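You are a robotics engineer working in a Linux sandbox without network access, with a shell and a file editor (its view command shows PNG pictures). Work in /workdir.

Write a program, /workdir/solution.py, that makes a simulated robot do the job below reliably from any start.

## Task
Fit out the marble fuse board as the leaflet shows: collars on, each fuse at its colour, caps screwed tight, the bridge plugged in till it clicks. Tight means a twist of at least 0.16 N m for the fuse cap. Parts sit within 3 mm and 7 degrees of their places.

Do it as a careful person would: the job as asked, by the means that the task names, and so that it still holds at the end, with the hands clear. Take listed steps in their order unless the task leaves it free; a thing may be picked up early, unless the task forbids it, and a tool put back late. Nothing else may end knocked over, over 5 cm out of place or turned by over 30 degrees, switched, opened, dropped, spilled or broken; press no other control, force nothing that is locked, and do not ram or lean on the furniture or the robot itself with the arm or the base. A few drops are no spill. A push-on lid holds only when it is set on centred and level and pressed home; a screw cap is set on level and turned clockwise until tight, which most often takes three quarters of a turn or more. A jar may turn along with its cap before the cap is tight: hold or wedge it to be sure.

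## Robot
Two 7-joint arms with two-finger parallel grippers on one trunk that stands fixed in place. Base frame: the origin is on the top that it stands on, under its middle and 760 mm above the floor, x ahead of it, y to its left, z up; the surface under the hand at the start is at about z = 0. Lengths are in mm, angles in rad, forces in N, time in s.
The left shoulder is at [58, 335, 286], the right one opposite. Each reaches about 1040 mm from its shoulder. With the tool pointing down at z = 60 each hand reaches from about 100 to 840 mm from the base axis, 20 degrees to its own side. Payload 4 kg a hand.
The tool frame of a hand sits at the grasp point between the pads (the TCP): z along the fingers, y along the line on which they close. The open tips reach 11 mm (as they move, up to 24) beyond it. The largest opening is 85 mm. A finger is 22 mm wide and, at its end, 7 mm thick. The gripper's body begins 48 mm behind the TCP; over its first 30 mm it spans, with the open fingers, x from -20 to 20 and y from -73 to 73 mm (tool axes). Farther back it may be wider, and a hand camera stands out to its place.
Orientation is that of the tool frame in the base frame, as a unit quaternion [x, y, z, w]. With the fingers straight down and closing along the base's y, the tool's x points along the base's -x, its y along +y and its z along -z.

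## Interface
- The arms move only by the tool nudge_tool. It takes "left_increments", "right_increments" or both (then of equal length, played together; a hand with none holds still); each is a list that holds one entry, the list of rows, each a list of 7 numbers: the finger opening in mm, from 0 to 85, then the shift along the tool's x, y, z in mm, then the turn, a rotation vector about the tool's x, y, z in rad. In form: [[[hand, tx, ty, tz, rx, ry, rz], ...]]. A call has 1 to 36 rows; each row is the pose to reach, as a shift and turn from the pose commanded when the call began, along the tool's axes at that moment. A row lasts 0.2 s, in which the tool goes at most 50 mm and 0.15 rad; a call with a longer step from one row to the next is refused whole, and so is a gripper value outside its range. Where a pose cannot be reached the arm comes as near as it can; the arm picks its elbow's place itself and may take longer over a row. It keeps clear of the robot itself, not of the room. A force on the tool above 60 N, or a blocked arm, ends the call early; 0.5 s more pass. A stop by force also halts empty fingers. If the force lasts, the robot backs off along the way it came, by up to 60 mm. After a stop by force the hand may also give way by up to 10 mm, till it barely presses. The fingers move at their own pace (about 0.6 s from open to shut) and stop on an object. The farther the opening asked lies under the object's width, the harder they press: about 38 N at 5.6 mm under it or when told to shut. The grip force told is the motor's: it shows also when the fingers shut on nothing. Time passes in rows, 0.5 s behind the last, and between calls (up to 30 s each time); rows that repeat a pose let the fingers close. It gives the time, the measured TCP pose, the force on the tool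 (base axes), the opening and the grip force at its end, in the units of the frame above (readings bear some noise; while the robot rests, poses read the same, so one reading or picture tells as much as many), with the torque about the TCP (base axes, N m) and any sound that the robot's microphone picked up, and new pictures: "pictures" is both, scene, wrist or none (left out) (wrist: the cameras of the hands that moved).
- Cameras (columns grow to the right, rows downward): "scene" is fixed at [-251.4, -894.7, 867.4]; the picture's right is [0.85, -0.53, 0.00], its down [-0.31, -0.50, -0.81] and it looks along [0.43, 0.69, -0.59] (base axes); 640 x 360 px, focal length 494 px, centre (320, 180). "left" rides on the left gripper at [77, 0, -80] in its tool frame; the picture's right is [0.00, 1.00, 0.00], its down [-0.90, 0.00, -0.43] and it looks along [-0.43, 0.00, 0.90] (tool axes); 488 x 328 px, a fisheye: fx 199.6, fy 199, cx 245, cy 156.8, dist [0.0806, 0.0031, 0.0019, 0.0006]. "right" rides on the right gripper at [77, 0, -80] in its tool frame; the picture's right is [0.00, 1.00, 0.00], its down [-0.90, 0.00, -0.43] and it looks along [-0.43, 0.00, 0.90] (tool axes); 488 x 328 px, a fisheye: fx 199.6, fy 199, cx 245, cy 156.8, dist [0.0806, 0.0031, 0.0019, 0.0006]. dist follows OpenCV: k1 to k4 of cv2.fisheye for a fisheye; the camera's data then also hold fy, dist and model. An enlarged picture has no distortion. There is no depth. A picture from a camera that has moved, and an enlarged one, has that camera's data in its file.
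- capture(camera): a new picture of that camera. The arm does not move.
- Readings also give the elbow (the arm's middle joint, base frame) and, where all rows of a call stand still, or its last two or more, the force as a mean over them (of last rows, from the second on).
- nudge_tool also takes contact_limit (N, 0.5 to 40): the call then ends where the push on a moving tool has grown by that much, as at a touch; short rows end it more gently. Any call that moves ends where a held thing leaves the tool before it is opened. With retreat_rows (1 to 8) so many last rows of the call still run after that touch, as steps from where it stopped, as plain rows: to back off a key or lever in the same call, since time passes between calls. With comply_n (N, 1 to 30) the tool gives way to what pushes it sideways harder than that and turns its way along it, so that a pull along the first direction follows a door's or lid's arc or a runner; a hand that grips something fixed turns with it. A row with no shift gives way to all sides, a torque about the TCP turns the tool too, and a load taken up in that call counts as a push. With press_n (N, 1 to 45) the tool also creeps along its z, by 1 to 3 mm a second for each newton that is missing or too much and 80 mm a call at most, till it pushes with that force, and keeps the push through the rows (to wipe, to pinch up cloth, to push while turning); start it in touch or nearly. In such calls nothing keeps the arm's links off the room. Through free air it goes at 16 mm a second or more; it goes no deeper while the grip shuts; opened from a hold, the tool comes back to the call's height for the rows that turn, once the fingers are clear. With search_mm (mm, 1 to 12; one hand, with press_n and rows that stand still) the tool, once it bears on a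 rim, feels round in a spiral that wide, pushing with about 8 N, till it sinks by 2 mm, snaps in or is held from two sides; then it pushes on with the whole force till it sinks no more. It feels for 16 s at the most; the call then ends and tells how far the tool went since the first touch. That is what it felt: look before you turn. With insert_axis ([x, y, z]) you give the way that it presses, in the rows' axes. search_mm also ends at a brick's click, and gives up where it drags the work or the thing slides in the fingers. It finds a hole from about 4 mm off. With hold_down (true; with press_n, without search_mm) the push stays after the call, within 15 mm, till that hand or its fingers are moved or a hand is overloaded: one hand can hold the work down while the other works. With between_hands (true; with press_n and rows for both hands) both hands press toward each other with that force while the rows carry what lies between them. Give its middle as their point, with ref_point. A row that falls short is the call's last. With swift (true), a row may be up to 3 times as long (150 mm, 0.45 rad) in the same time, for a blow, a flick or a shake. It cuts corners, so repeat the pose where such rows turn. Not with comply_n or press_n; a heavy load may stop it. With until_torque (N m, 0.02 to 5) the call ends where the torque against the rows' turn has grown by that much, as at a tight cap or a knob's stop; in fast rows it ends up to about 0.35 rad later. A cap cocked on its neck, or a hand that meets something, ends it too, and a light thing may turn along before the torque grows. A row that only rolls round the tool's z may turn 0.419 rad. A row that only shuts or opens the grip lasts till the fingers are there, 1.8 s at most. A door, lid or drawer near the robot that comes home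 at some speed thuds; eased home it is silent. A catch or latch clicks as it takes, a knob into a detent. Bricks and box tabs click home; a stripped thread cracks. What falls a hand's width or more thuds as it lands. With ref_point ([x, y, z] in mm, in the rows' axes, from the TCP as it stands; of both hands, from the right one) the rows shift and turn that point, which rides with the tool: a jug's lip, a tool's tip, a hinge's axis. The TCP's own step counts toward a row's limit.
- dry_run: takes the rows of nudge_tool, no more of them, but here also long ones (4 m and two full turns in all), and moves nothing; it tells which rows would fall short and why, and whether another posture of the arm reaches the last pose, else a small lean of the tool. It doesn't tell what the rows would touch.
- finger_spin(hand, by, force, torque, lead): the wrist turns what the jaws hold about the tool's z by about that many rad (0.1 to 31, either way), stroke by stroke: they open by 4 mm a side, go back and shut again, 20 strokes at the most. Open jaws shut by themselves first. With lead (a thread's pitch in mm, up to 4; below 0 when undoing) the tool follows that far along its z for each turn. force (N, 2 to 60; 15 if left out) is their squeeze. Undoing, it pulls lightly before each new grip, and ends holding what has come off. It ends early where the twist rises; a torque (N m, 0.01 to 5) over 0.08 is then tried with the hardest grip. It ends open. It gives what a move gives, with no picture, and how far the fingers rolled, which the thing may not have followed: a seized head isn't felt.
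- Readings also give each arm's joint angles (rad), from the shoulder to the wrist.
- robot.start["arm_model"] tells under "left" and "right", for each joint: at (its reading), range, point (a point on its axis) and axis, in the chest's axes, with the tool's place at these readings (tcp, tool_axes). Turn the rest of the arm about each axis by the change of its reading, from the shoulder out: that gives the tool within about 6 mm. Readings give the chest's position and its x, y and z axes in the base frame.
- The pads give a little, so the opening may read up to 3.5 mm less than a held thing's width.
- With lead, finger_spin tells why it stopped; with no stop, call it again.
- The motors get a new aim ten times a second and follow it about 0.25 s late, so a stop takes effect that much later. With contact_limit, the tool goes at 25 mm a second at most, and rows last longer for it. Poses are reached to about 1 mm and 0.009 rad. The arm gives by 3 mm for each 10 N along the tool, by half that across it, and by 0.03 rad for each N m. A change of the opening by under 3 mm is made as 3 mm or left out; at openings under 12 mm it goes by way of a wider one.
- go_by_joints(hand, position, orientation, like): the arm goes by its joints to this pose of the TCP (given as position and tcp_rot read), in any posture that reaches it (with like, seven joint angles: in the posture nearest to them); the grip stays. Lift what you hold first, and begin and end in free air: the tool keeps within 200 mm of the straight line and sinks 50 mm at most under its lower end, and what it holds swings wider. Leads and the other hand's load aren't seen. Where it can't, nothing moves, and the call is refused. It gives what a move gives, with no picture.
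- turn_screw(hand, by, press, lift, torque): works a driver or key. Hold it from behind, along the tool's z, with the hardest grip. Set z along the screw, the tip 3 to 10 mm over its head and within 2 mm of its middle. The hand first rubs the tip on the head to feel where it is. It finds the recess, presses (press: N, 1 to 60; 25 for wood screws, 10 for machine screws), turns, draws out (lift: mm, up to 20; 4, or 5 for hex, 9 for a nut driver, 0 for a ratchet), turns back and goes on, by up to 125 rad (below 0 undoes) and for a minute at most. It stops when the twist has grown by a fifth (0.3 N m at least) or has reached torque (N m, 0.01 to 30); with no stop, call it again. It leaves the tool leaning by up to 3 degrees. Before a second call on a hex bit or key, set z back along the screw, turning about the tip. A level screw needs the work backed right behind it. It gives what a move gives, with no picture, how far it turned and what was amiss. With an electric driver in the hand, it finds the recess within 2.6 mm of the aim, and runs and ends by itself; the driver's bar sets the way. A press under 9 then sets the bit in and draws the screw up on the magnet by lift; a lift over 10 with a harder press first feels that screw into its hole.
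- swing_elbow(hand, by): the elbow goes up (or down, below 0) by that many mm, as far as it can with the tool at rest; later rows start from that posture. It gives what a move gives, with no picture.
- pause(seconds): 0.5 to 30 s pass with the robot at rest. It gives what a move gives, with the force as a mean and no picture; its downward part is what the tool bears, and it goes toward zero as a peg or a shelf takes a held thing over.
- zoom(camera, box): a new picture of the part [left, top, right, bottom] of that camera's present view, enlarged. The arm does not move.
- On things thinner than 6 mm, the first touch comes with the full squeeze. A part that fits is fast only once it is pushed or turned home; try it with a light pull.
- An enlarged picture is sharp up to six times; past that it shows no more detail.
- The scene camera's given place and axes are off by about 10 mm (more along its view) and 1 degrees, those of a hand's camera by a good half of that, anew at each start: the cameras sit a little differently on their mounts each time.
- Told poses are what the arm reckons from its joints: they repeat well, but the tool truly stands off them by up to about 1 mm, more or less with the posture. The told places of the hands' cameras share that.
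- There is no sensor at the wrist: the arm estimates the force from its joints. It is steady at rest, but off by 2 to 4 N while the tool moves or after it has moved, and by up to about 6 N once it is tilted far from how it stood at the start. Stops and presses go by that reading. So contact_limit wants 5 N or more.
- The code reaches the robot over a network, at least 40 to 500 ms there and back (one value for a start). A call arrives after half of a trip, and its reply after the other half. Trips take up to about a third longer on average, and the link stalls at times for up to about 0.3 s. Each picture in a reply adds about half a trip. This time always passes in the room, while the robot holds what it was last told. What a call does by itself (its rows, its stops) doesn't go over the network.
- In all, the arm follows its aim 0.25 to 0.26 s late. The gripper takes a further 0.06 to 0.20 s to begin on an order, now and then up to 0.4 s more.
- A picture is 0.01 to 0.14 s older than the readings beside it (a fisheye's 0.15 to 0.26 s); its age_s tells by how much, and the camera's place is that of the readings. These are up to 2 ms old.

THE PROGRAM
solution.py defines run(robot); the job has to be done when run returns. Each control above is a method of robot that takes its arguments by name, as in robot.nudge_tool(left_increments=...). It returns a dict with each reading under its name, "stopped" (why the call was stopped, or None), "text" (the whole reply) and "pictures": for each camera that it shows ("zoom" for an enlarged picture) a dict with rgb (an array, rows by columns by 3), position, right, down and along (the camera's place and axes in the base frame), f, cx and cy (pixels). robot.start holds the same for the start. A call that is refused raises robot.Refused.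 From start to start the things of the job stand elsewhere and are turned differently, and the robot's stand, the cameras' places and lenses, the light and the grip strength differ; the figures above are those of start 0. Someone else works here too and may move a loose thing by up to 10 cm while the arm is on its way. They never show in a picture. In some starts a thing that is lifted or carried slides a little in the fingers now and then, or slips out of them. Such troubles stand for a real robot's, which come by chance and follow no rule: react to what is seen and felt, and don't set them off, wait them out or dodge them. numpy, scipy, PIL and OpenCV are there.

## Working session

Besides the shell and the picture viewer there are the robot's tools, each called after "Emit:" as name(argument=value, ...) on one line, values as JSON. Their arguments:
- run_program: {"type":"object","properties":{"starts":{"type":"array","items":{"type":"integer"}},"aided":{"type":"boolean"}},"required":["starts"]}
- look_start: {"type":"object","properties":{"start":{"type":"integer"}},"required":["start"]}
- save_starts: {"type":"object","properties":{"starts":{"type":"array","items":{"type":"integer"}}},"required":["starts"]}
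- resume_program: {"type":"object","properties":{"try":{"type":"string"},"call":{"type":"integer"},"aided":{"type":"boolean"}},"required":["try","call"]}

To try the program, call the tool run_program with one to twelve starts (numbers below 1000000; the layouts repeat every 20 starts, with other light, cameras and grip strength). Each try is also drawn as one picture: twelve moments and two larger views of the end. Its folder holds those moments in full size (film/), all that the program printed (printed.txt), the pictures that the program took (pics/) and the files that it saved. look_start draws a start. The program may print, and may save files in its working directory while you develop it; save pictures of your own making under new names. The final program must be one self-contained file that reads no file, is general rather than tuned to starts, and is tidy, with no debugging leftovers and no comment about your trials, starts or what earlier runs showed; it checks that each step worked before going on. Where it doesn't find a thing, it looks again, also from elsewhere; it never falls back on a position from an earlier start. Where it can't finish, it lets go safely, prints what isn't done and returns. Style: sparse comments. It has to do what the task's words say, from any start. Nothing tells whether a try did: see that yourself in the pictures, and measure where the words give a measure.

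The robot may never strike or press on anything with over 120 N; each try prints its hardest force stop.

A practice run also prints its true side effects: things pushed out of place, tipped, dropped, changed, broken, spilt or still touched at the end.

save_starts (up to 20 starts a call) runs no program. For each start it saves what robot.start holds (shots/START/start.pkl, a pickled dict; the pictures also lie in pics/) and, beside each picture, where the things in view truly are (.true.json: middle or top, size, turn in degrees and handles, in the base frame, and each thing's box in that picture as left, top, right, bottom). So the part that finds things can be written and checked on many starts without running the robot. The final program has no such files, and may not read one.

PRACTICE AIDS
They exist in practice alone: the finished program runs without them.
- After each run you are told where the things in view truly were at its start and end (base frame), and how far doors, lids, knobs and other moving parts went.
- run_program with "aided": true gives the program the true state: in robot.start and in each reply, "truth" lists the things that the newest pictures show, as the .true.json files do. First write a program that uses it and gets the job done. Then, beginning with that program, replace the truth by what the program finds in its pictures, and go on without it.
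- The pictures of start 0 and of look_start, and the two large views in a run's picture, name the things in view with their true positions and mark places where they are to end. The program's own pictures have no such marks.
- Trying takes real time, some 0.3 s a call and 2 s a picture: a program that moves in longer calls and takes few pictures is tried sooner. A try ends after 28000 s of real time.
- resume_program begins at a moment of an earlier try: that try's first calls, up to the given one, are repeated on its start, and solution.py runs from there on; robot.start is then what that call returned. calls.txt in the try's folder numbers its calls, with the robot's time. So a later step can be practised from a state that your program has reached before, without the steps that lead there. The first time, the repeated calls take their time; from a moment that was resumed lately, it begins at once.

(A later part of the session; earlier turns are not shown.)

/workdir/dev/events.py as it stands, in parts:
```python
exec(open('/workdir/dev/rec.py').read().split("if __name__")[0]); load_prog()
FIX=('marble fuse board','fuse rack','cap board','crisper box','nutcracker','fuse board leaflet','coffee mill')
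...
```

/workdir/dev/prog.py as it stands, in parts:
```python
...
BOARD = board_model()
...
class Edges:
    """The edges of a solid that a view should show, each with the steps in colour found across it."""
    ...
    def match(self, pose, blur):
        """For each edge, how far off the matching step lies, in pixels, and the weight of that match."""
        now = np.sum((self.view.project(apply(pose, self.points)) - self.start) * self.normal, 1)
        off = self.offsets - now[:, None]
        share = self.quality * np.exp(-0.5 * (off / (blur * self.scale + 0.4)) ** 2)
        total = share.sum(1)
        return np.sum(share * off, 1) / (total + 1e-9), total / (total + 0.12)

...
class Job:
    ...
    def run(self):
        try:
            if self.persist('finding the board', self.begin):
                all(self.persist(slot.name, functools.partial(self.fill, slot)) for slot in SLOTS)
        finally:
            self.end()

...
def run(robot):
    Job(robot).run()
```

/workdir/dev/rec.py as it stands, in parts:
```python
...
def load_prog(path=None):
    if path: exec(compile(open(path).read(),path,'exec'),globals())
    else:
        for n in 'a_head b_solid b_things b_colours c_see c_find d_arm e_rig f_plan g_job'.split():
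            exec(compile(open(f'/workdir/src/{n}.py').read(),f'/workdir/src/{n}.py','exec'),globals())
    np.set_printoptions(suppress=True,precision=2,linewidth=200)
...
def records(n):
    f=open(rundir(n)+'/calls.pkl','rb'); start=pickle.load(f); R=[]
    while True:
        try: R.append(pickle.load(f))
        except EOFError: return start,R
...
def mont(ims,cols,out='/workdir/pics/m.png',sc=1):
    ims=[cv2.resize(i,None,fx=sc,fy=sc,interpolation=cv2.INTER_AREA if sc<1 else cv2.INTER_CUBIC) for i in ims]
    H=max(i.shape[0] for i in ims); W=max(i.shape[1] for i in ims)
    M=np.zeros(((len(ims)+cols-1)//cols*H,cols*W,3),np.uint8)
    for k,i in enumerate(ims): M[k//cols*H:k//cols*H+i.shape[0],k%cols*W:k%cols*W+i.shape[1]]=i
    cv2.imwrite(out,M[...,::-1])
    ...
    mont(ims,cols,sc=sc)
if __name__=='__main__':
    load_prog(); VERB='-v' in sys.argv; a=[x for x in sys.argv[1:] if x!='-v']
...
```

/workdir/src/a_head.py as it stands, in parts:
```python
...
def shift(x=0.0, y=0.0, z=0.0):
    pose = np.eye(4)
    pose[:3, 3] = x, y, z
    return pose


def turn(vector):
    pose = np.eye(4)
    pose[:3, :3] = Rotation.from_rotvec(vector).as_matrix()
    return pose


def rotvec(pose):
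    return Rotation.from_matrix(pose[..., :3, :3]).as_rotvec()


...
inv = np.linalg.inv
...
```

```bash
cd /workdir && python3 dev/rec.py 107 296 310 | cut -c1-330;  python3 dev/rec.py 102 34 70 | cut -c1-220; python3 dev/rec.py 102 158 200 | cut -c1-220
```

```text
296 549.5 nudge travel<go<insert                       l n15 [306 -47 157] w18 F[ 1 -1 -1] Tz-0.03 sw0.24 
297   0.0 zoom  look<look<aim<insert                  l
298   0.0 dry_r reaches<insert                        every row is in reach
299 551.3 nudge insert                                 l n4 [306 -48  94] w18 F[0 0 0] Tz0.09 sw0.24 
300   0.0 zoom  look<look<aim<insert                  l
301 553.6 nudge feel<insert                            l n4 [306 -48  72] w18 F[1 0 0] Tz-0.01 sw0.23 stopped in row 4 (left hand): the force on the tool changed by as much as was asked; the commanded pose now li
302 563.1 nudge press<insert                           l n5 [304 -48  72] w18 F[0 0 2] Tz0.13 sw0.22 the left tool went since the first touch: [-2.1, -0.3, 0.3] | stopped in row 5 (left hand): it sank and bears again, or is held from two sides; the commanded pose is now th
303 580.3 nudge press<insert                           l n5 [303 -47  72] w18 F[13  0  6] Tz0.04 sw0.21 the left tool went since the first touch: [-1.3, 1.6, 0.3]
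304 581.7 nudge fingers<release<insert                 l n1 [303 -47  72] w29 F[ 0 -1 -1] Tz0.05 sw0.21 
305 582.7 nudge rise<insert                            l n2 [295 -47 100] w29 F[ 0 -1 -1] Tz-0.14 sw0.22 
306 583.7 nudge rise<withdraw                          l n2 [296 -47 136] w29 F[ 0  0 -1] Tz0.03 sw0.22 
307 587.1 nudge travel<park<go<inspect                 l n12 [328 410 279] w29 F[ 1  0 -1] Tz-0.07 sw0.11 
308 589.9 nudge travel<go<inspect                      r n11 [307 -47 150] w53 F[1 0 0] Tz0.12 sw-0.40 
309   0.0 zoom  look<look<fit_in<height_in<inspect    r
 34   0.0 zoom  look<look<examine<take_stock<begin    l
 35   0.0 zoom  look<look<examine<take_stock<begin    l
 36   0.0 zoom  look<look<take_stock<begin            r
 37   0.0 zoom  look<look<examine<take_stock<begin    r
 38   0.0 zoom  look<look<examine<take_stock<begin    r
 39   0.0 zoom  look<look<examine<take_stock<begin    r
 40   0.0 zoom  look<look<examine<take_stock<begin    r
 41   0.0 zoom  look<look<examine<take_stock<begin    r
 42  69.2 nudge travel<park<go<fetch                   r n5 [ 330 -409  279] w85 F[-1  2 -1] Tz0.10 sw0.05 
 43  72.0 nudge travel<go<fetch                        l n11 [332 301 156] w67 F[ 0 -1 -1] Tz-0.11 sw0.23 
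 44  74.9 nudge travel<go<fetch                        l n11 [222 286 103] w67 F[2 0 0] Tz-0.17 sw0.46 
 45   0.0 zoom  look<look<examine<fetch               l
 46  76.6 nudge travel<go<take<fetch                   l n2 [244 292 107] w67 F[ 1 -1 -1] Tz-0.20 sw0.44 
 47   0.0 dry_r reaches<take<fetch                    every row is in reach
 48  77.8 nudge take<fetch                             l n2 [242 293  89] w67 F[1 0 1] Tz-0.14 sw0.45 
 49  80.6 nudge feel<take<fetch                        l n6 [244 293  37] w67 F[1 0 1] Tz-0.18 sw0.45 
 50  82.1 nudge fingers<take<fetch                     l n1 [244 293  38] w49 F[1 0 4] Tz-0.22 sw0.45 
 51  83.3 nudge feel<take<fetch                        l n2 [243 293  49] w49 F[ 0  0 -2] Tz-0.37 sw0.45 
 52  86.2 nudge travel<go<insert                       l n11 [288 -40 115] w49 F[0 1 0] Tz-0.16 sw0.47 
 53   0.0 zoom  look<look<aim<insert                  l
 54   0.0 dry_r reaches<insert                        every row is in reach
 55  87.7 nudge insert                                 l n2 [302 -29 103] w49 F[ 0 -1  0] Tz-0.13 sw0.40 
 56   0.0 zoom  look<look<aim<insert                  l
 57  90.3 nudge feel<insert                            l n5 [306 -28  77] w49 F[ 2 -2  1] Tz-0.07 sw0.40 stopped in row 5 (left hand): the force on the tool changed by as much as was asked; the commanded pose now li
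 58  91.4 nudge fingers<release<insert                 l n1 [302 -26  77] w59 F[0 0 1] Tz-0.11 sw0.40 
 59  92.4 nudge rise<insert                            l n2 [303 -27  88] w59 F[0 0 0] Tz-0.25 sw0.39 
 60   0.0 zoom  look<look<fit_in<height_in<insert     l
 61  93.7 nudge rise<withdraw                          l n2 [303 -26 109] w59 F[1 0 0] Tz-0.12 sw0.39 
 62  96.8 nudge travel<park<go<inspect                 l n12 [377 214 212] w59 F[ 0 -1  1] Tz-0.13 sw0.74 
 63  99.6 nudge travel<park<go<inspect                 l n11 [330 410 281] w59 F[ 2 -1  0] Tz-0.19 sw1.40 
 64 102.5 nudge travel<go<inspect                      r n11 [285 -35 150] w85 F[-1  0  0] Tz0.02 sw0.07 
 65   0.0 zoom  look<look<fit_in<height_in<inspect    r
 66   0.0 zoom  look<look<fit_in<inspect              r
 67 106.2 nudge travel<park<go<survey<choose<fetch     r n11 [ 330 -411  279] w85 F[-1  1  0] Tz-0.05 sw0.04 
 68 108.7 swing mind_elbow<travel<go<survey<choose<fet l n0 [330 409 281] w59 F[ 0 -1 -1] Tz-0.16 sw0.44 
 69 111.1 nudge travel<go<survey<choose<fetch          l n8 [324  98 302] w59 F[0 0 0] Tz-0.19 sw0.52 
158 222.0 nudge travel<go<take<fetch                   l n3 [304 282 111] w39 F[ 0 -2  0] Tz-0.15 sw0.54 
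159   0.0 dry_r reaches<take<fetch                    every row is in reach
160 223.3 nudge take<fetch                             l n2 [303 284  93] w39 F[ 2 -2  0] Tz-0.21 sw0.53 
161 225.0 nudge feel<take<fetch                        l n4 [303 284  70] w39 F[ 2 -1  0] Tz-0.03 sw0.53 
162 226.0 nudge fingers<take<fetch                     l n1 [302 284  70] w23 F[1 0 0] Tz-0.11 sw0.52 
163 227.2 nudge feel<take<fetch                        l n2 [304 283  82] w23 F[ 1 -1 -1] Tz-0.24 sw0.53 
164 230.1 nudge travel<go<insert                       l n11 [280 -50 148] w23 F[ 2 -1  0] Tz-0.29 sw0.49 
165   0.0 zoom  look<look<aim<insert                  l
166   0.0 dry_r reaches<insert                        every row is in reach
167 231.7 nudge insert                                 l n3 [282 -44 123] w23 F[1 0 0] Tz-0.10 sw0.46 
168   0.0 zoom  look<look<aim<insert                  l
169 234.2 nudge feel<insert                            l n5 [281 -44  98] w23 F[ 1 -1  0] Tz-0.10 sw0.45 stopped in row 4 (left hand): the force on the tool changed by as much as was asked; the commanded pose now li
170 250.2 nudge press<insert                           l n5 [269 -45  88] w22 F[ 0 -2  9] Tz-0.15 sw0.43 the left tool went since the first touch: [-13.1, -1.2, -1.1]
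171 251.7 nudge fingers<release<insert                 l n1 [268 -45  88] w32 F[ 1 -1  0] Tz-0.11 sw0.43 
172 252.7 nudge rise<insert                            l n2 [269 -44 115] w32 F[ 1 -1  0] Tz-0.26 sw0.44 
173   0.0 zoom  look<look<fit_in<height_in<insert     l
174 255.4 nudge travel<go<fetch                        l n7 [299 203 128] w39 F[ 1 -1  0] Tz-0.15 sw0.39 
175   0.0 zoom  look<look<examine<fetch               l
176 258.0 nudge travel<go<take<fetch                   l n6 [298 203 127] w39 F[ 1 -1  0] Tz-0.20 sw0.54 
177   0.0 dry_r reaches<take<fetch                    every row is in reach
178 259.4 nudge take<fetch                             l n3 [296 202  92] w39 F[ 2 -1  1] Tz-0.04 sw0.54 
179 261.0 nudge feel<take<fetch                        l n4 [297 203  68] w39 F[ 1 -1  0] Tz0.01 sw0.51 
180 262.2 nudge fingers<take<fetch                     l n1 [297 203  69] w22 F[ 2 -1  1] Tz-0.01 sw0.51 
181 263.4 nudge feel<take<fetch                        l n2 [298 204  80] w22 F[1 0 0] Tz-0.09 sw0.53 
182 265.7 nudge travel<go<insert                       l n8 [288  10 162] w22 F[ 2 -1  0] Tz-0.12 sw0.71 
183   0.0 zoom  look<look<aim<insert                  l
184   0.0 dry_r reaches<insert                        every row is in reach
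185 267.5 nudge insert                                 l n3 [287  23 123] w22 F[ 1 -1  1] Tz0.00 sw0.71 
186   0.0 zoom  look<look<aim<insert                  l
187 270.4 nudge feel<insert                            l n5 [287  23  86] w22 F[0 0 1] Tz-0.08 sw0.71 stopped in row 5 (left hand): the force on the tool changed by as much as was asked; the commanded pose now li
188 271.6 nudge fingers<release<insert                 l n1 [287  23  86] w33 F[0 0 0] Tz-0.08 sw0.71 
189 272.6 nudge rise<insert                            l n2 [288  23 115] w33 F[ 1 -1  0] Tz-0.19 sw0.72 
190   0.0 zoom  look<look<fit_in<height_in<insert     l
191 276.7 nudge travel<go<fetch                        l n10 [306 354 131] w39 F[ 1 -2 -1] Tz-0.16 sw0.61 
192   0.0 zoom  look<look<examine<fetch               l
193 279.4 nudge travel<go<take<fetch                   l n3 [300 345 130] w39 F[ 2 -1  0] Tz-0.32 sw0.64 
194   0.0 dry_r reaches<take<fetch                    every row is in reach
195 280.7 nudge take<fetch                             l n3 [300 345  95] w39 F[1 0 0] Tz-0.23 sw0.65 
196 282.4 nudge feel<take<fetch                        l n4 [301 345  69] w39 F[ 0 -1  0] Tz-0.04 sw0.65 
197 283.6 nudge fingers<take<fetch                     l n1 [301 345  70] w22 F[ 0 -1  0] Tz-0.12 sw0.65 
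198 284.9 nudge feel<take<fetch                        l n2 [301 345  82] w22 F[ 1  0 -1] Tz-0.16 sw0.65 
199 287.3 nudge travel<go<insert                       l n9 [299  89 164] w22 F[ 1  0 -1] Tz-0.19 sw0.54 
```

```bash
cd /workdir && cat >> dev/rec.py <<'E'
E
python3 - <<'E'
s=open('/workdir/dev/rec.py').read()
s=s.replace("if __name__=='__main__':",'''class Stop(BaseException): pass
class Replay:
    class Refused(Exception): pass
    def __init__(s,n,upto=9999): s.start,s.R=records(n); s.k=0; s.upto=upto; s.truth=s.start.get('truth')
    def __getattr__(s,name):
        def call(**kw):
            if s.k>=min(s.upto,len(s.R)): raise Stop()
            rec=s.R[s.k]
            if rec[0]!=name: print('DIVERGED at',s.k,name,rec[0]); raise Stop()
            s.k+=1
            if isinstance(rec[2],str): raise s.Refused(rec[2])
            s.truth=rec[2].get('truth') or s.truth
            return rec[2]
        return call
def replay(n,upto=9999):
    rb=Replay(n,upto); j=Job(rb); j.end=lambda:None
    try: j.run()
    except Stop: pass
    return j,rb
def draw(v,things,others=(),sc=1.5):
    im=cv2.resize(np.clip(v.rgb*200/v.camera.white,0,255).astype(np.uint8),None,fx=sc,fy=sc,interpolation=cv2.INTER_CUBIC)
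    for solid,pose in things:
        e=Edges(v,solid,pose,[o for o in others if o[1] is not pose],1.5)
        if not e.count: continue
        off,w=e.match(pose,0.3)
        for p,ww in zip(e.start,w): cv2.circle(im,tuple(((p+.5)*sc*16-8).astype(int)),20,(0,255,255) if ww>0.4 else (255,0,255),-1,cv2.LINE_AA,4)
    return im
def true_board(truth):
    t=[t for t in truth if t['name']=='marble fuse board']
    return shift(*t[0]['centre'][:2],0)@turn(Z*np.radians(t[0]['yaw'])) if t else None
KIND={'socket collar':'collar','fuse cap':'cap','two pin bridge':'bridge','green fuse':'green fuse','red fuse':'red fuse','blue fuse':'blue fuse'}
if __name__=='__main__':''')
open('/workdir/dev/rec.py','w').write(s)
E
cat > /tmp/d2.py <<'E'
exec(open('/workdir/dev/rec.py').read().split("if __name__")[0]); load_prog('/workdir/runs/010_start102/program.py')
_fit=fit; ims=[]
def fit(solid,pose,views,others,doubt,axes=None,reach=5.,mount_doubt=None):
    p,s=_fit(solid,pose,views,others,doubt,axes,reach,mount_doubt)
    if mount_doubt is not None:
        cam=views[0].camera; d=inv(cam.told)@cam.mount; B=true_board(RB.truth)
        print('  reach',reach,'sup %.2f'%s,'mount',d[:3,3],rotvec(d)*57.3,'board err',(p-B)[:3,3],'%.1f'%(57.3*rotvec(p@inv(B))[2]),'start err',(pose-B)[:3,3],'%.1f'%(57.3*rotvec(pose@inv(B))[2]),'white',cam.white, [round(_fit(solid,p,[v],others,(.01,.01,.01,1e-5,1e-5,1e-5),reach=1.5)[1],2) for v in views])
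        if reach==5 and n in('102','109'): ims.extend(draw(v,[(BOARD,p)],sc=1) for v in views)
    return p,s
for n in '100 101 102 103 104 107 109 112 113 115 118 119'.split():
    print(n); RB=Replay(n,200); j=Job(RB); j.end=lambda:None
    j.take_stock=lambda *a:(_ for _ in ()).throw(Stop())
    try: j.run()
    except Stop: pass
mont(ims,3,sc=.9)
E
python3 /tmp/d2.py
```

```text
100
  reach 18 sup 0.68 mount [-4.17 -3.69 -0.41] [-0.01  0.19  0.12] board err [-0.34  0.74  0.01] -0.6 start err [-1.95  6.    0.  ] -0.6 white [171.43 153.46 135.36] [np.float64(0.7), np.float64(0.67), np.float64(0.66)]
  reach 5 sup 0.68 mount [-4.29 -3.73 -0.44] [-0.02  0.22  0.1 ] board err [-0.34  0.75  0.01] -0.5 start err [-0.34  0.74  0.01] -0.6 white [174.93 157.73 140.21] [np.float64(0.7), np.float64(0.67), np.float64(0.66)]
  reach 18 sup 0.69 mount [-1.55 -4.31  1.51] [-0.14 -0.22 -0.  ] board err [-0.  -0.2  0. ] -0.1 start err [-0.34  0.75  0.  ] -0.5 white [134.56 119.61 100.62] [np.float64(0.69), np.float64(0.7), np.float64(0.68)]
  reach 5 sup 0.69 mount [-1.51 -4.3   1.52] [-0.13 -0.23  0.03] board err [-0.01 -0.19  0.  ] -0.1 start err [-0.  -0.2  0. ] -0.1 white [139.58 126.23 108.46] [np.float64(0.69), np.float64(0.7), np.float64(0.68)]
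101
  reach 18 sup 0.66 mount [ 3.73 -1.32  1.62] [ 0.02 -0.01  0.01] board err [-0.02 -0.01  0.  ] -0.3 start err [ 2.61 -2.8   0.  ] -0.2 white [162.53 145.13 130.9 ] [np.float64(0.68), np.float64(0.66), np.float64(0.64)]
  reach 5 sup 0.66 mount [ 3.85 -1.26  1.64] [ 0.03 -0.05  0.07] board err [-0.01 -0.02  0.  ] -0.3 start err [-0.02 -0.01  0.  ] -0.3 white [164.41 148.3  132.86] [np.float64(0.67), np.float64(0.66), np.float64(0.64)]
  reach 18 sup 0.66 mount [-1.62  0.92  1.9 ] [-0.14 -1.05 -0.37] board err [0.25 0.07 0.  ] -0.6 start err [-0.01 -0.02  0.  ] -0.3 white [129.74 115.7   97.52] [np.float64(0.67), np.float64(0.66), np.float64(0.66)]
  reach 5 sup 0.67 mount [-1.44  0.92  1.89] [-0.14 -1.1  -0.31] board err [0.25 0.06 0.  ] -0.7 start err [0.25 0.07 0.  ] -0.6 white [137.98 125.34 107.93] [np.float64(0.67), np.float64(0.67), np.float64(0.66)]
102
  reach 18 sup 0.46 mount [-6.7   2.08  2.87] [-0.01 -0.76 -0.25] board err [5.82 8.62 0.  ] -1.1 start err [-2.17 11.85  0.  ] -0.4 white [130.28 122.12 111.7 ] [np.float64(0.67), np.float64(0.36), np.float64(0.36)]
  reach 5 sup 0.46 mount [-6.64  1.98  2.86] [-0.03 -0.78 -0.24] board err [5.82 8.63 0.  ] -1.1 start err [5.82 8.62 0.  ] -1.1 white [141.76 134.5  124.11] [np.float64(0.68), np.float64(0.36), np.float64(0.36)]
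  reach 18 sup 0.68 mount [-8.88  2.43  9.15] [-0.56  0.23  0.23] board err [-0.51  0.41  0.01] -0.5 start err [5.82 8.63 0.  ] -1.1 white [137.36 132.93 128.13] [np.float64(0.67), np.float64(0.7), np.float64(0.68)]
  reach 5 sup 0.68 mount [-9.    2.44  9.17] [-0.55  0.27  0.17] board err [-0.5   0.41  0.01] -0.5 start err [-0.51  0.41  0.01] -0.5 white [139.36 135.39 130.43] [np.float64(0.67), np.float64(0.7), np.float64(0.68)]
103
  reach 18 sup 0.68 mount [ 1.23 -4.63  3.  ] [-0.45 -0.11 -0.09] board err [-0.3   0.34  0.01] 0.3 start err [4.4  1.67 0.  ] 0.3 white [178.5  162.78 145.07] [np.float64(0.69), np.float64(0.66), np.float64(0.68)]
  reach 5 sup 0.68 mount [ 1.25 -4.71  3.  ] [-0.47 -0.12 -0.1 ] board err [-0.3   0.34  0.01] 0.3 start err [-0.3   0.34  0.01] 0.3 white [183.91 170.86 152.97] [np.float64(0.68), np.float64(0.66), np.float64(0.68)]
  reach 18 sup 0.68 mount [-6.03  0.68  4.69] [ 0.03 -0.07 -0.01] board err [-0.38 -0.02  0.  ] -0.4 start err [-0.3   0.34  0.  ] 0.3 white [155.13 143.29 125.42] [np.float64(0.69), np.float64(0.68), np.float64(0.67)]
  reach 5 sup 0.68 mount [-6.08  0.7   4.7 ] [ 0.04 -0.05 -0.04] board err [-0.39 -0.02  0.  ] -0.3 start err [-0.38 -0.02  0.  ] -0.4 white [158.89 148.34 131.07] [np.float64(0.69), np.float64(0.68), np.float64(0.67)]
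104
  reach 18 sup 0.63 mount [ -7.35  -2.04 -14.98] [0.7  0.31 0.24] board err [ 0.26  0.22 -0.01] 0.5 start err [4.37 8.57 0.  ] 0.5 white [143.07 134.24 121.21] [np.float64(0.64), np.float64(0.62), np.float64(0.62)]
  reach 5 sup 0.63 mount [ -7.48  -1.98 -14.97] [0.72 0.34 0.22] board err [ 0.27  0.22 -0.01] 0.5 start err [ 0.26  0.22 -0.01] 0.5 white [153.69 145.46 133.03] [np.float64(0.64), np.float64(0.62), np.float64(0.63)]
  reach 18 sup 0.66 mount [-1.66 -6.57 -1.32] [-0.42  0.66  0.37] board err [0.04 0.26 0.01] 0.8 start err [0.27 0.22 0.  ] 0.5 white [168.25 153.97 137.13] [np.float64(0.66), np.float64(0.67), np.float64(0.66)]
  reach 5 sup 0.66 mount [-1.71 -6.6  -1.32] [-0.43  0.68  0.37] board err [0.05 0.27 0.01] 0.8 start err [0.04 0.26 0.01] 0.8 white [175.71 164.21 147.86] [np.float64(0.66), np.float64(0.66), np.float64(0.66)]
107
  reach 18 sup 0.66 mount [  4.28   8.27 -17.32] [ 0.09 -0.44 -0.24] board err [ 0.65 -0.39 -0.02] 1.1 start err [-3.79 -4.48  0.  ] 0.9 white [174.48 153.82 135.5 ] [np.float64(0.68), np.float64(0.64), np.float64(0.65)]
  reach 5 sup 0.66 mount [  4.39   8.32 -17.31] [ 0.1  -0.46 -0.23] board err [ 0.65 -0.39 -0.03] 1.1 start err [ 0.65 -0.39 -0.02] 1.1 white [183.95 164.93 147.57] [np.float64(0.68), np.float64(0.64), np.float64(0.65)]
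  reach 18 sup 0.70 mount [ 2.98  3.03 -6.29] [ 0.44  0.23 -0.06] board err [ 0.6   0.03 -0.01] 0.5 start err [ 0.65 -0.39  0.  ] 1.1 white [154.24 134.48 116.71] [np.float64(0.7), np.float64(0.7), np.float64(0.69)]
  reach 5 sup 0.70 mount [ 2.91  3.15 -6.27] [ 0.46  0.26 -0.1 ] board err [ 0.6   0.04 -0.01] 0.5 start err [ 0.6   0.03 -0.01] 0.5 white [158.43 139.73 122.87] [np.float64(0.7), np.float64(0.7), np.float64(0.69)]
109
  reach 18 sup 0.43 mount [ 1.44 -8.26 11.41] [ 1.17 -0.13 -0.07] board err [2.26 5.18 0.02] 0.1 start err [10.61 12.32  0.  ] -0.1 white [176.49 159.31 141.94] [np.float64(0.69), np.float64(0.31), np.float64(0.31)]
  reach 5 sup 0.43 mount [ 2.07 -8.65 11.37] [ 1.11 -0.19 -0.11] board err [2.29 5.5  0.02] 0.1 start err [2.26 5.18 0.02] 0.1 white [183.09 168.66 151.82] [np.float64(0.69), np.float64(0.31), np.float64(0.3)]
finding the board: the board does not look as it should
  reach 18 sup 0.66 mount [-3.74 -7.92 12.13] [ 0.91 -0.12  0.03] board err [ 1.87 -0.56  0.02] -0.1 start err [-13.29   4.26   0.  ] -0.0 white [178.78 164.09 148.21] [np.float64(0.65), np.float64(0.67), np.float64(0.65)]
  reach 5 sup 0.66 mount [-3.77 -7.88 12.13] [ 0.92 -0.12  0.05] board err [ 1.87 -0.58  0.02] -0.1 start err [ 1.87 -0.56  0.02] -0.1 white [184.94 172.26 156.13] [np.float64(0.65), np.float64(0.67), np.float64(0.65)]
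  reach 18 sup 0.67 mount [-3.42 -3.18 -9.63] [-0.29 -0.41 -0.17] board err [ 0.13 -0.   -0.  ] -0.1 start err [ 1.87 -0.58  0.  ] -0.1 white [152.89 133.04 112.73] [np.float64(0.67), np.float64(0.67), np.float64(0.66)]
  reach 5 sup 0.67 mount [-3.42 -3.2  -9.62] [-0.3  -0.41 -0.2 ] board err [ 0.13  0.   -0.  ] -0.0 start err [ 0.13 -0.   -0.  ] -0.1 white [160.35 142.47 122.71] [np.float64(0.67), np.float64(0.67), np.float64(0.66)]
112
  reach 18 sup 0.64 mount [-7.53 -9.08 14.99] [ 0.27 -0.74 -0.15] board err [-0.31  0.57  0.03] 0.6 start err [7.17 4.18 0.  ] 0.7 white [172.7  146.21 124.14] [np.float64(0.64), np.float64(0.65), np.float64(0.64)]
  reach 5 sup 0.65 mount [-7.44 -9.22 14.97] [ 0.24 -0.77 -0.1 ] board err [-0.3   0.58  0.03] 0.5 start err [-0.31  0.57  0.03] 0.6 white [184.41 160.03 138.95] [np.float64(0.64), np.float64(0.65), np.float64(0.65)]
  reach 18 sup 0.62 mount [-3.83 -1.32  1.76] [ 0.64 -0.46 -0.13] board err [-1.04 -0.32  0.  ] 0.8 start err [-0.3   0.58  0.  ] 0.5 white [146.19 127.67 110.46] [np.float64(0.63), np.float64(0.62), np.float64(0.61)]
  reach 5 sup 0.62 mount [-3.81 -1.23  1.77] [ 0.66 -0.46 -0.13] board err [-1.04 -0.32  0.  ] 0.8 start err [-1.04 -0.32  0.  ] 0.8 white [153.18 135.94 118.84] [np.float64(0.63), np.float64(0.62), np.float64(0.61)]
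113
  reach 18 sup 0.64 mount [-4.7   1.12 -5.25] [-0.32 -0.45 -0.14] board err [-1.36  1.31 -0.  ] -0.1 start err [-3.68  2.89  0.  ] -0.3 white [179.02 161.27 144.96] [np.float64(0.62), np.float64(0.65), np.float64(0.65)]
  reach 5 sup 0.64 mount [-4.69  1.01 -5.25] [-0.35 -0.45 -0.16] board err [-1.36  1.33 -0.  ] -0.1 start err [-1.36  1.31 -0.  ] -0.1 white [184.15 168.09 152.08] [np.float64(0.63), np.float64(0.65), np.float64(0.65)]
  reach 18 sup 0.64 mount [2.24 3.44 6.16] [-0.03 -0.23 -0.16] board err [-0.54 -0.03  0.  ] -0.0 start err [-1.36  1.33  0.  ] -0.1 white [176.63 161.74 140.38] [np.float64(0.62), np.float64(0.66), np.float64(0.64)]
  reach 5 sup 0.64 mount [2.2  3.44 6.16] [-0.03 -0.23 -0.16] board err [-0.54 -0.03  0.  ] 0.0 start err [-0.54 -0.03  0.  ] -0.0 white [178.18 164.46 143.28] [np.float64(0.62), np.float64(0.65), np.float64(0.64)]
115
  reach 18 sup 0.62 mount [ 0.78  3.83 -0.61] [1.1  0.17 0.1 ] board err [ 0.25 -0.06 -0.01] -0.1 start err [3.21 0.45 0.  ] -0.1 white [185.72 176.2  160.74] [np.float64(0.64), np.float64(0.61), np.float64(0.62)]
  reach 5 sup 0.62 mount [ 0.8   3.93 -0.59] [1.12 0.16 0.12] board err [ 0.25 -0.05 -0.01] -0.1 start err [ 0.25 -0.06 -0.01] -0.1 white [186.82 177.57 162.2 ] [np.float64(0.64), np.float64(0.61), np.float64(0.62)]
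  reach 18 sup 0.66 mount [ 6.56  0.8  -2.37] [ 0.  -0.1 -0.1] board err [ 0.1  -0.42 -0.  ] 1.1 start err [ 0.25 -0.05  0.  ] -0.1 white [178.54 162.22 144.99] [np.float64(0.65), np.float64(0.66), np.float64(0.67)]
  reach 5 sup 0.66 mount [ 6.57  0.78 -2.38] [-0.  -0.1 -0.1] board err [ 0.1  -0.42 -0.  ] 1.1 start err [ 0.1  -0.42 -0.  ] 1.1 white [181.16 166.06 149.45] [np.float64(0.65), np.float64(0.66), np.float64(0.67)]
118
  reach 18 sup 0.63 mount [ -1.61  -1.21 -15.55] [-0.23  0.12  0.12] board err [-0.91 -0.76 -0.01] 0.5 start err [1.95 0.88 0.  ] 0.6 white [171.28 157.42 140.25] [np.float64(0.63), np.float64(0.63), np.float64(0.62)]
  reach 5 sup 0.63 mount [ -1.59  -1.29 -15.56] [-0.24  0.11  0.14] board err [-0.91 -0.75 -0.01] 0.5 start err [-0.91 -0.76 -0.01] 0.5 white [180.75 168.18 152.16] [np.float64(0.63), np.float64(0.63), np.float64(0.62)]
  reach 18 sup 0.66 mount [-3.37 -3.47  3.82] [-0.03  0.41  0.18] board err [-0.39 -0.15  0.01] 0.2 start err [-0.91 -0.75  0.  ] 0.5 white [149.42 130.85 110.96] [np.float64(0.66), np.float64(0.65), np.float64(0.66)]
  reach 5 sup 0.66 mount [-3.49 -3.49  3.83] [-0.03  0.44  0.16] board err [-0.39 -0.15  0.01] 0.3 start err [-0.39 -0.15  0.01] 0.2 white [151.2  132.69 113.42] [np.float64(0.66), np.float64(0.66), np.float64(0.66)]
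119
  reach 18 sup 0.66 mount [ 2.01 -7.3   2.75] [0.19 0.06 0.05] board err [-0.48 -1.25  0.01] 0.4 start err [10.   -0.61  0.  ] 0.4 white [142.01 128.78 116.54] [np.float64(0.67), np.float64(0.66), np.float64(0.64)]
  reach 5 sup 0.66 mount [ 2.15 -7.3   2.75] [0.19 0.03 0.09] board err [-0.47 -1.24  0.01] 0.3 start err [-0.48 -1.25  0.01] 0.4 white [148.73 137.1  125.  ] [np.float64(0.67), np.float64(0.66), np.float64(0.64)]
  reach 18 sup 0.66 mount [ 2.42 -3.83 -4.35] [ 0.14 -0.24 -0.12] board err [-0.59 -0.45  0.  ] 0.4 start err [-0.47 -1.24  0.  ] 0.3 white [156.08 137.99 118.42] [np.float64(0.66), np.float64(0.66), np.float64(0.67)]
  reach 5 sup 0.66 mount [ 2.5  -3.87 -4.35] [ 0.14 -0.26 -0.09] board err [-0.6  -0.46  0.  ] 0.3 start err [-0.59 -0.45  0.  ] 0.4 white [162.02 145.24 127.42] [np.float64(0.66), np.float64(0.66), np.float64(0.67)]
```

View /workdir/pics/m.png

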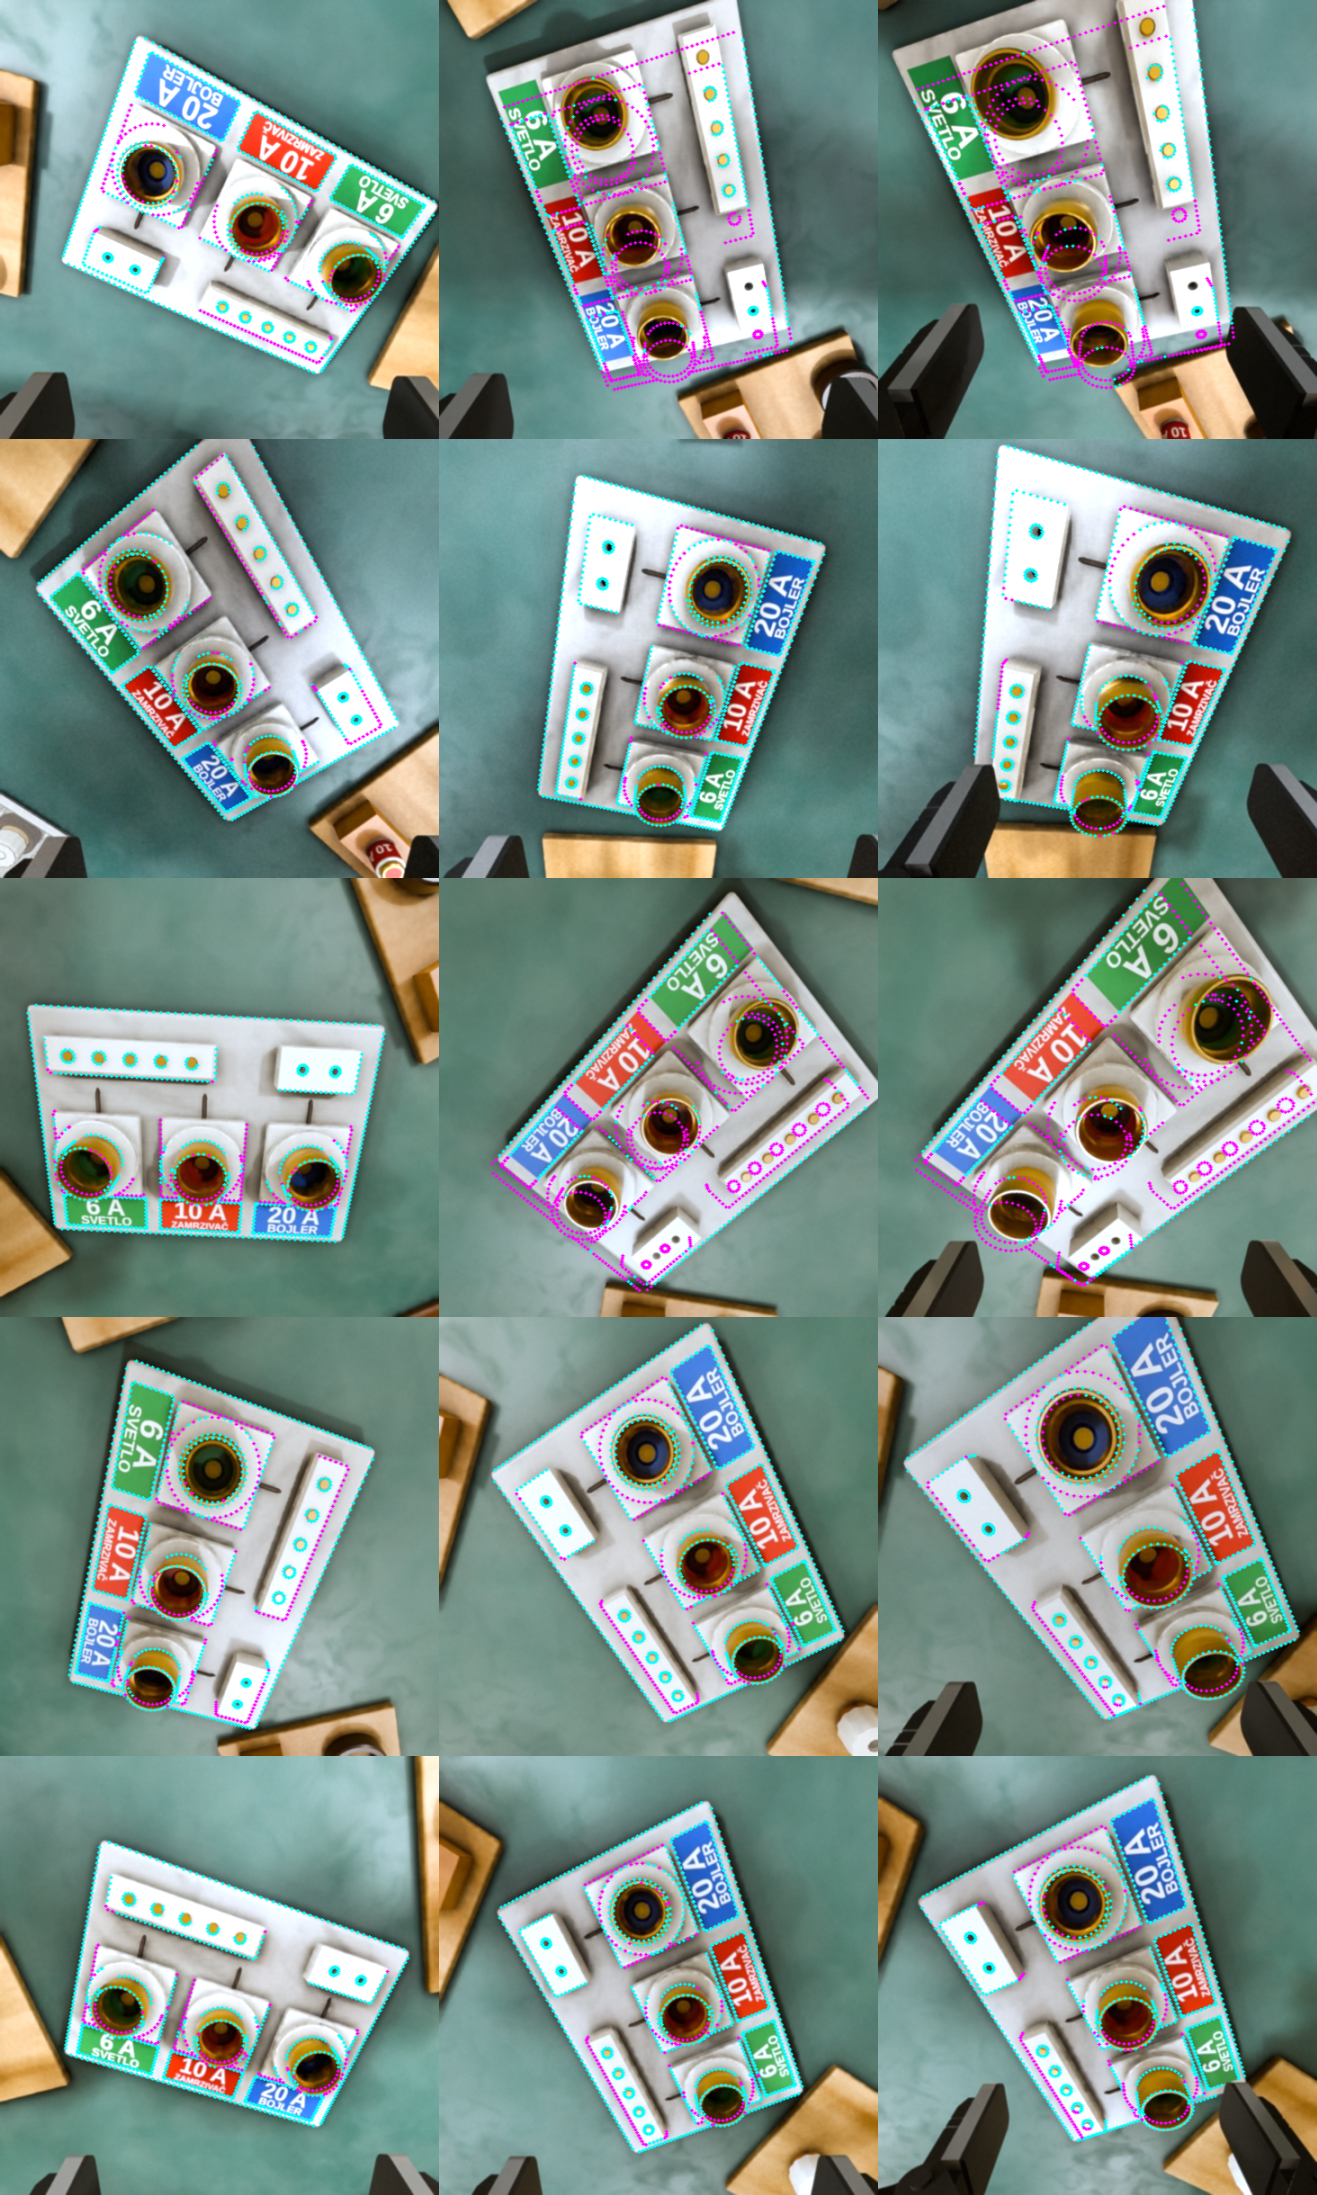

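```bash
cd /workdir && ls -la . src dev && wc -l src/* && cat dev/build.sh dev/mk.sh
```

```text
.:
total 224
drwxr-xr-x  8 agent agent   4096 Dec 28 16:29 .
drwxr-xr-x 22 root  root    4096 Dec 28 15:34 ..
drwxr-xr-x  2 agent agent   4096 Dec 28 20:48 dev
drwxr-xr-x  2 agent agent   4096 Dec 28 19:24 pics
drwxr-xr-x 34 agent agent   4096 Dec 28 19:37 runs
drwxr-xr-x 25 agent agent   4096 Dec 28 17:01 shots
-rw-r--r--  1 agent agent 189422 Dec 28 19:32 solution.py
drwxr-xr-x  2 agent agent   4096 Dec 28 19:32 src
drwxr-xr-x  3 agent agent   4096 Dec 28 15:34 start0
-rw-r--r--  1 agent agent    609 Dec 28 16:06 summ.py

dev:
total 344
drwxr-xr-x 2 agent agent  4096 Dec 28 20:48 .
drwxr-xr-x 8 agent agent  4096 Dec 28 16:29 ..
-rwxr-xr-x 1 agent agent   133 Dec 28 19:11 build.sh
-rw-r--r-- 1 agent agent 11870 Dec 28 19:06 cal.pkl
-rw-r--r-- 1 agent agent 11870 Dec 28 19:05 cal_old.pkl
-rw-r--r-- 1 agent agent 40400 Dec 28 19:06 cases_far.pkl
-rw-r--r-- 1 agent agent 23174 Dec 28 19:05 cases_near.pkl
-rw-r--r-- 1 agent agent  1805 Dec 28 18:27 dims.py
-rw-r--r-- 1 agent agent   773 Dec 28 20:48 events.py
-rw-r--r-- 1 agent agent  2559 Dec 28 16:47 exp_data.py
-rw-r--r-- 1 agent agent  5196 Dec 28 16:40 exp_lib.py
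-rw-r--r-- 1 agent agent  8191 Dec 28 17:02 exp_phys.py
-rw-r--r-- 1 agent agent  1265 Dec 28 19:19 hooks.py
-rw-r--r-- 1 agent agent  1048 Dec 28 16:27 kin0.py
-rw-r--r-- 1 agent agent  3435 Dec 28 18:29 learn.py
-rw-r--r-- 1 agent agent  3348 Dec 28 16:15 lib0.py
-rw-r--r-- 1 agent agent  3305 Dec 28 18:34 load.py
-rwxr-xr-x 1 agent agent   383 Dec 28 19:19 mk.sh
-rw-r--r-- 1 agent agent 18999 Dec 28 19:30 mock.py
-rw-r--r-- 1 agent agent   703 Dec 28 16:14 mont.py
-rw-r--r-- 1 agent agent 92977 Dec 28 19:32 prog.py
-rw-r--r-- 1 agent agent  4606 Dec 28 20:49 rec.py
-rw-r--r-- 1 agent agent   738 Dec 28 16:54 sc.py
-rw-r--r-- 1 agent agent  1214 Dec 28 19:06 t_board.py
-rw-r--r-- 1 agent agent   429 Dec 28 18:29 t_cls.py
-rw-r--r-- 1 agent agent  1782 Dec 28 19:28 t_conf.py
-rw-r--r-- 1 agent agent   959 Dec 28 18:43 t_dbg.py
-rw-r--r-- 1 agent agent  1400 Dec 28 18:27 t_dims.py
-rw-r--r-- 1 agent agent  2626 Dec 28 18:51 t_dims2.py
-rw-r--r-- 1 agent agent  1510 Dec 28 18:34 t_find.py
-rw-r--r-- 1 agent agent  1335 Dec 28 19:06 t_hand.py
-rw-r--r-- 1 agent agent   838 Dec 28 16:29 t_ik.py
-rw-r--r-- 1 agent agent  1888 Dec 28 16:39 t_ik2.py
-rw-r--r-- 1 agent agent   845 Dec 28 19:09 t_lag.py
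-rw-r--r-- 1 agent agent  1247 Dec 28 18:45 t_near.py
-rw-r--r-- 1 agent agent   885 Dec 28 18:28 t_parts.py
-rw-r--r-- 1 agent agent  2731 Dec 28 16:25 tri.py
-rw-r--r-- 1 agent agent   255 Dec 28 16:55 v1.py
-rw-r--r-- 1 agent agent   365 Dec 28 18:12 v2.py

src:
total 120
drwxr-xr-x 2 agent agent  4096 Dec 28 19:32 .
drwxr-xr-x 8 agent agent  4096 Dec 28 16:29 ..
-rw-r--r-- 1 agent agent  1361 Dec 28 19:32 a_head.py
-rw-r--r-- 1 agent agent  1746 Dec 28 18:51 b_colours.py
-rw-r--r-- 1 agent agent  6190 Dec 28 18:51 b_solid.py
-rw-r--r-- 1 agent agent  3362 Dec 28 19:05 b_things.py
-rw-r--r-- 1 agent agent 13914 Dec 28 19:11 c_find.py
-rw-r--r-- 1 agent agent 10513 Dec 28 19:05 c_see.py
-rw-r--r-- 1 agent agent  4927 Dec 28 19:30 d_arm.py
-rw-r--r-- 1 agent agent  9248 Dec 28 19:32 e_rig.py
-rw-r--r-- 1 agent agent 13408 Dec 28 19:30 f_plan.py
-rw-r--r-- 1 agent agent 28308 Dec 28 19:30 g_job.py
   57 src/a_head.py
   35 src/b_colours.py
  117 src/b_solid.py
   62 src/b_things.py
  266 src/c_find.py
  205 src/c_see.py
   91 src/d_arm.py
  209 src/e_rig.py
  246 src/f_plan.py
  573 src/g_job.py
 1861 total
#!/bin/sh
cd /workdir/src; cat a_head.py b_solid.py b_things.py b_colours.py c_see.py c_find.py d_arm.py e_rig.py f_plan.py g_job.py
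#!/bin/sh
# dev build with recorder: mk.sh [sim limit] [real limit] [extra file]
cd /workdir; dev/build.sh > dev/prog.py
[ -n "$3" ] && cat "$3" >> dev/prog.py
{ cat dev/prog.py; echo "_LIMIT=${1:-900}; _REAL=${2:-7200}"; python3 -c "print('_SOURCE='+repr(open('dev/prog.py').read()))"; cat dev/hooks.py; } > solution.py
python3 -c "import ast;ast.parse(open('solution.py').read())"
```

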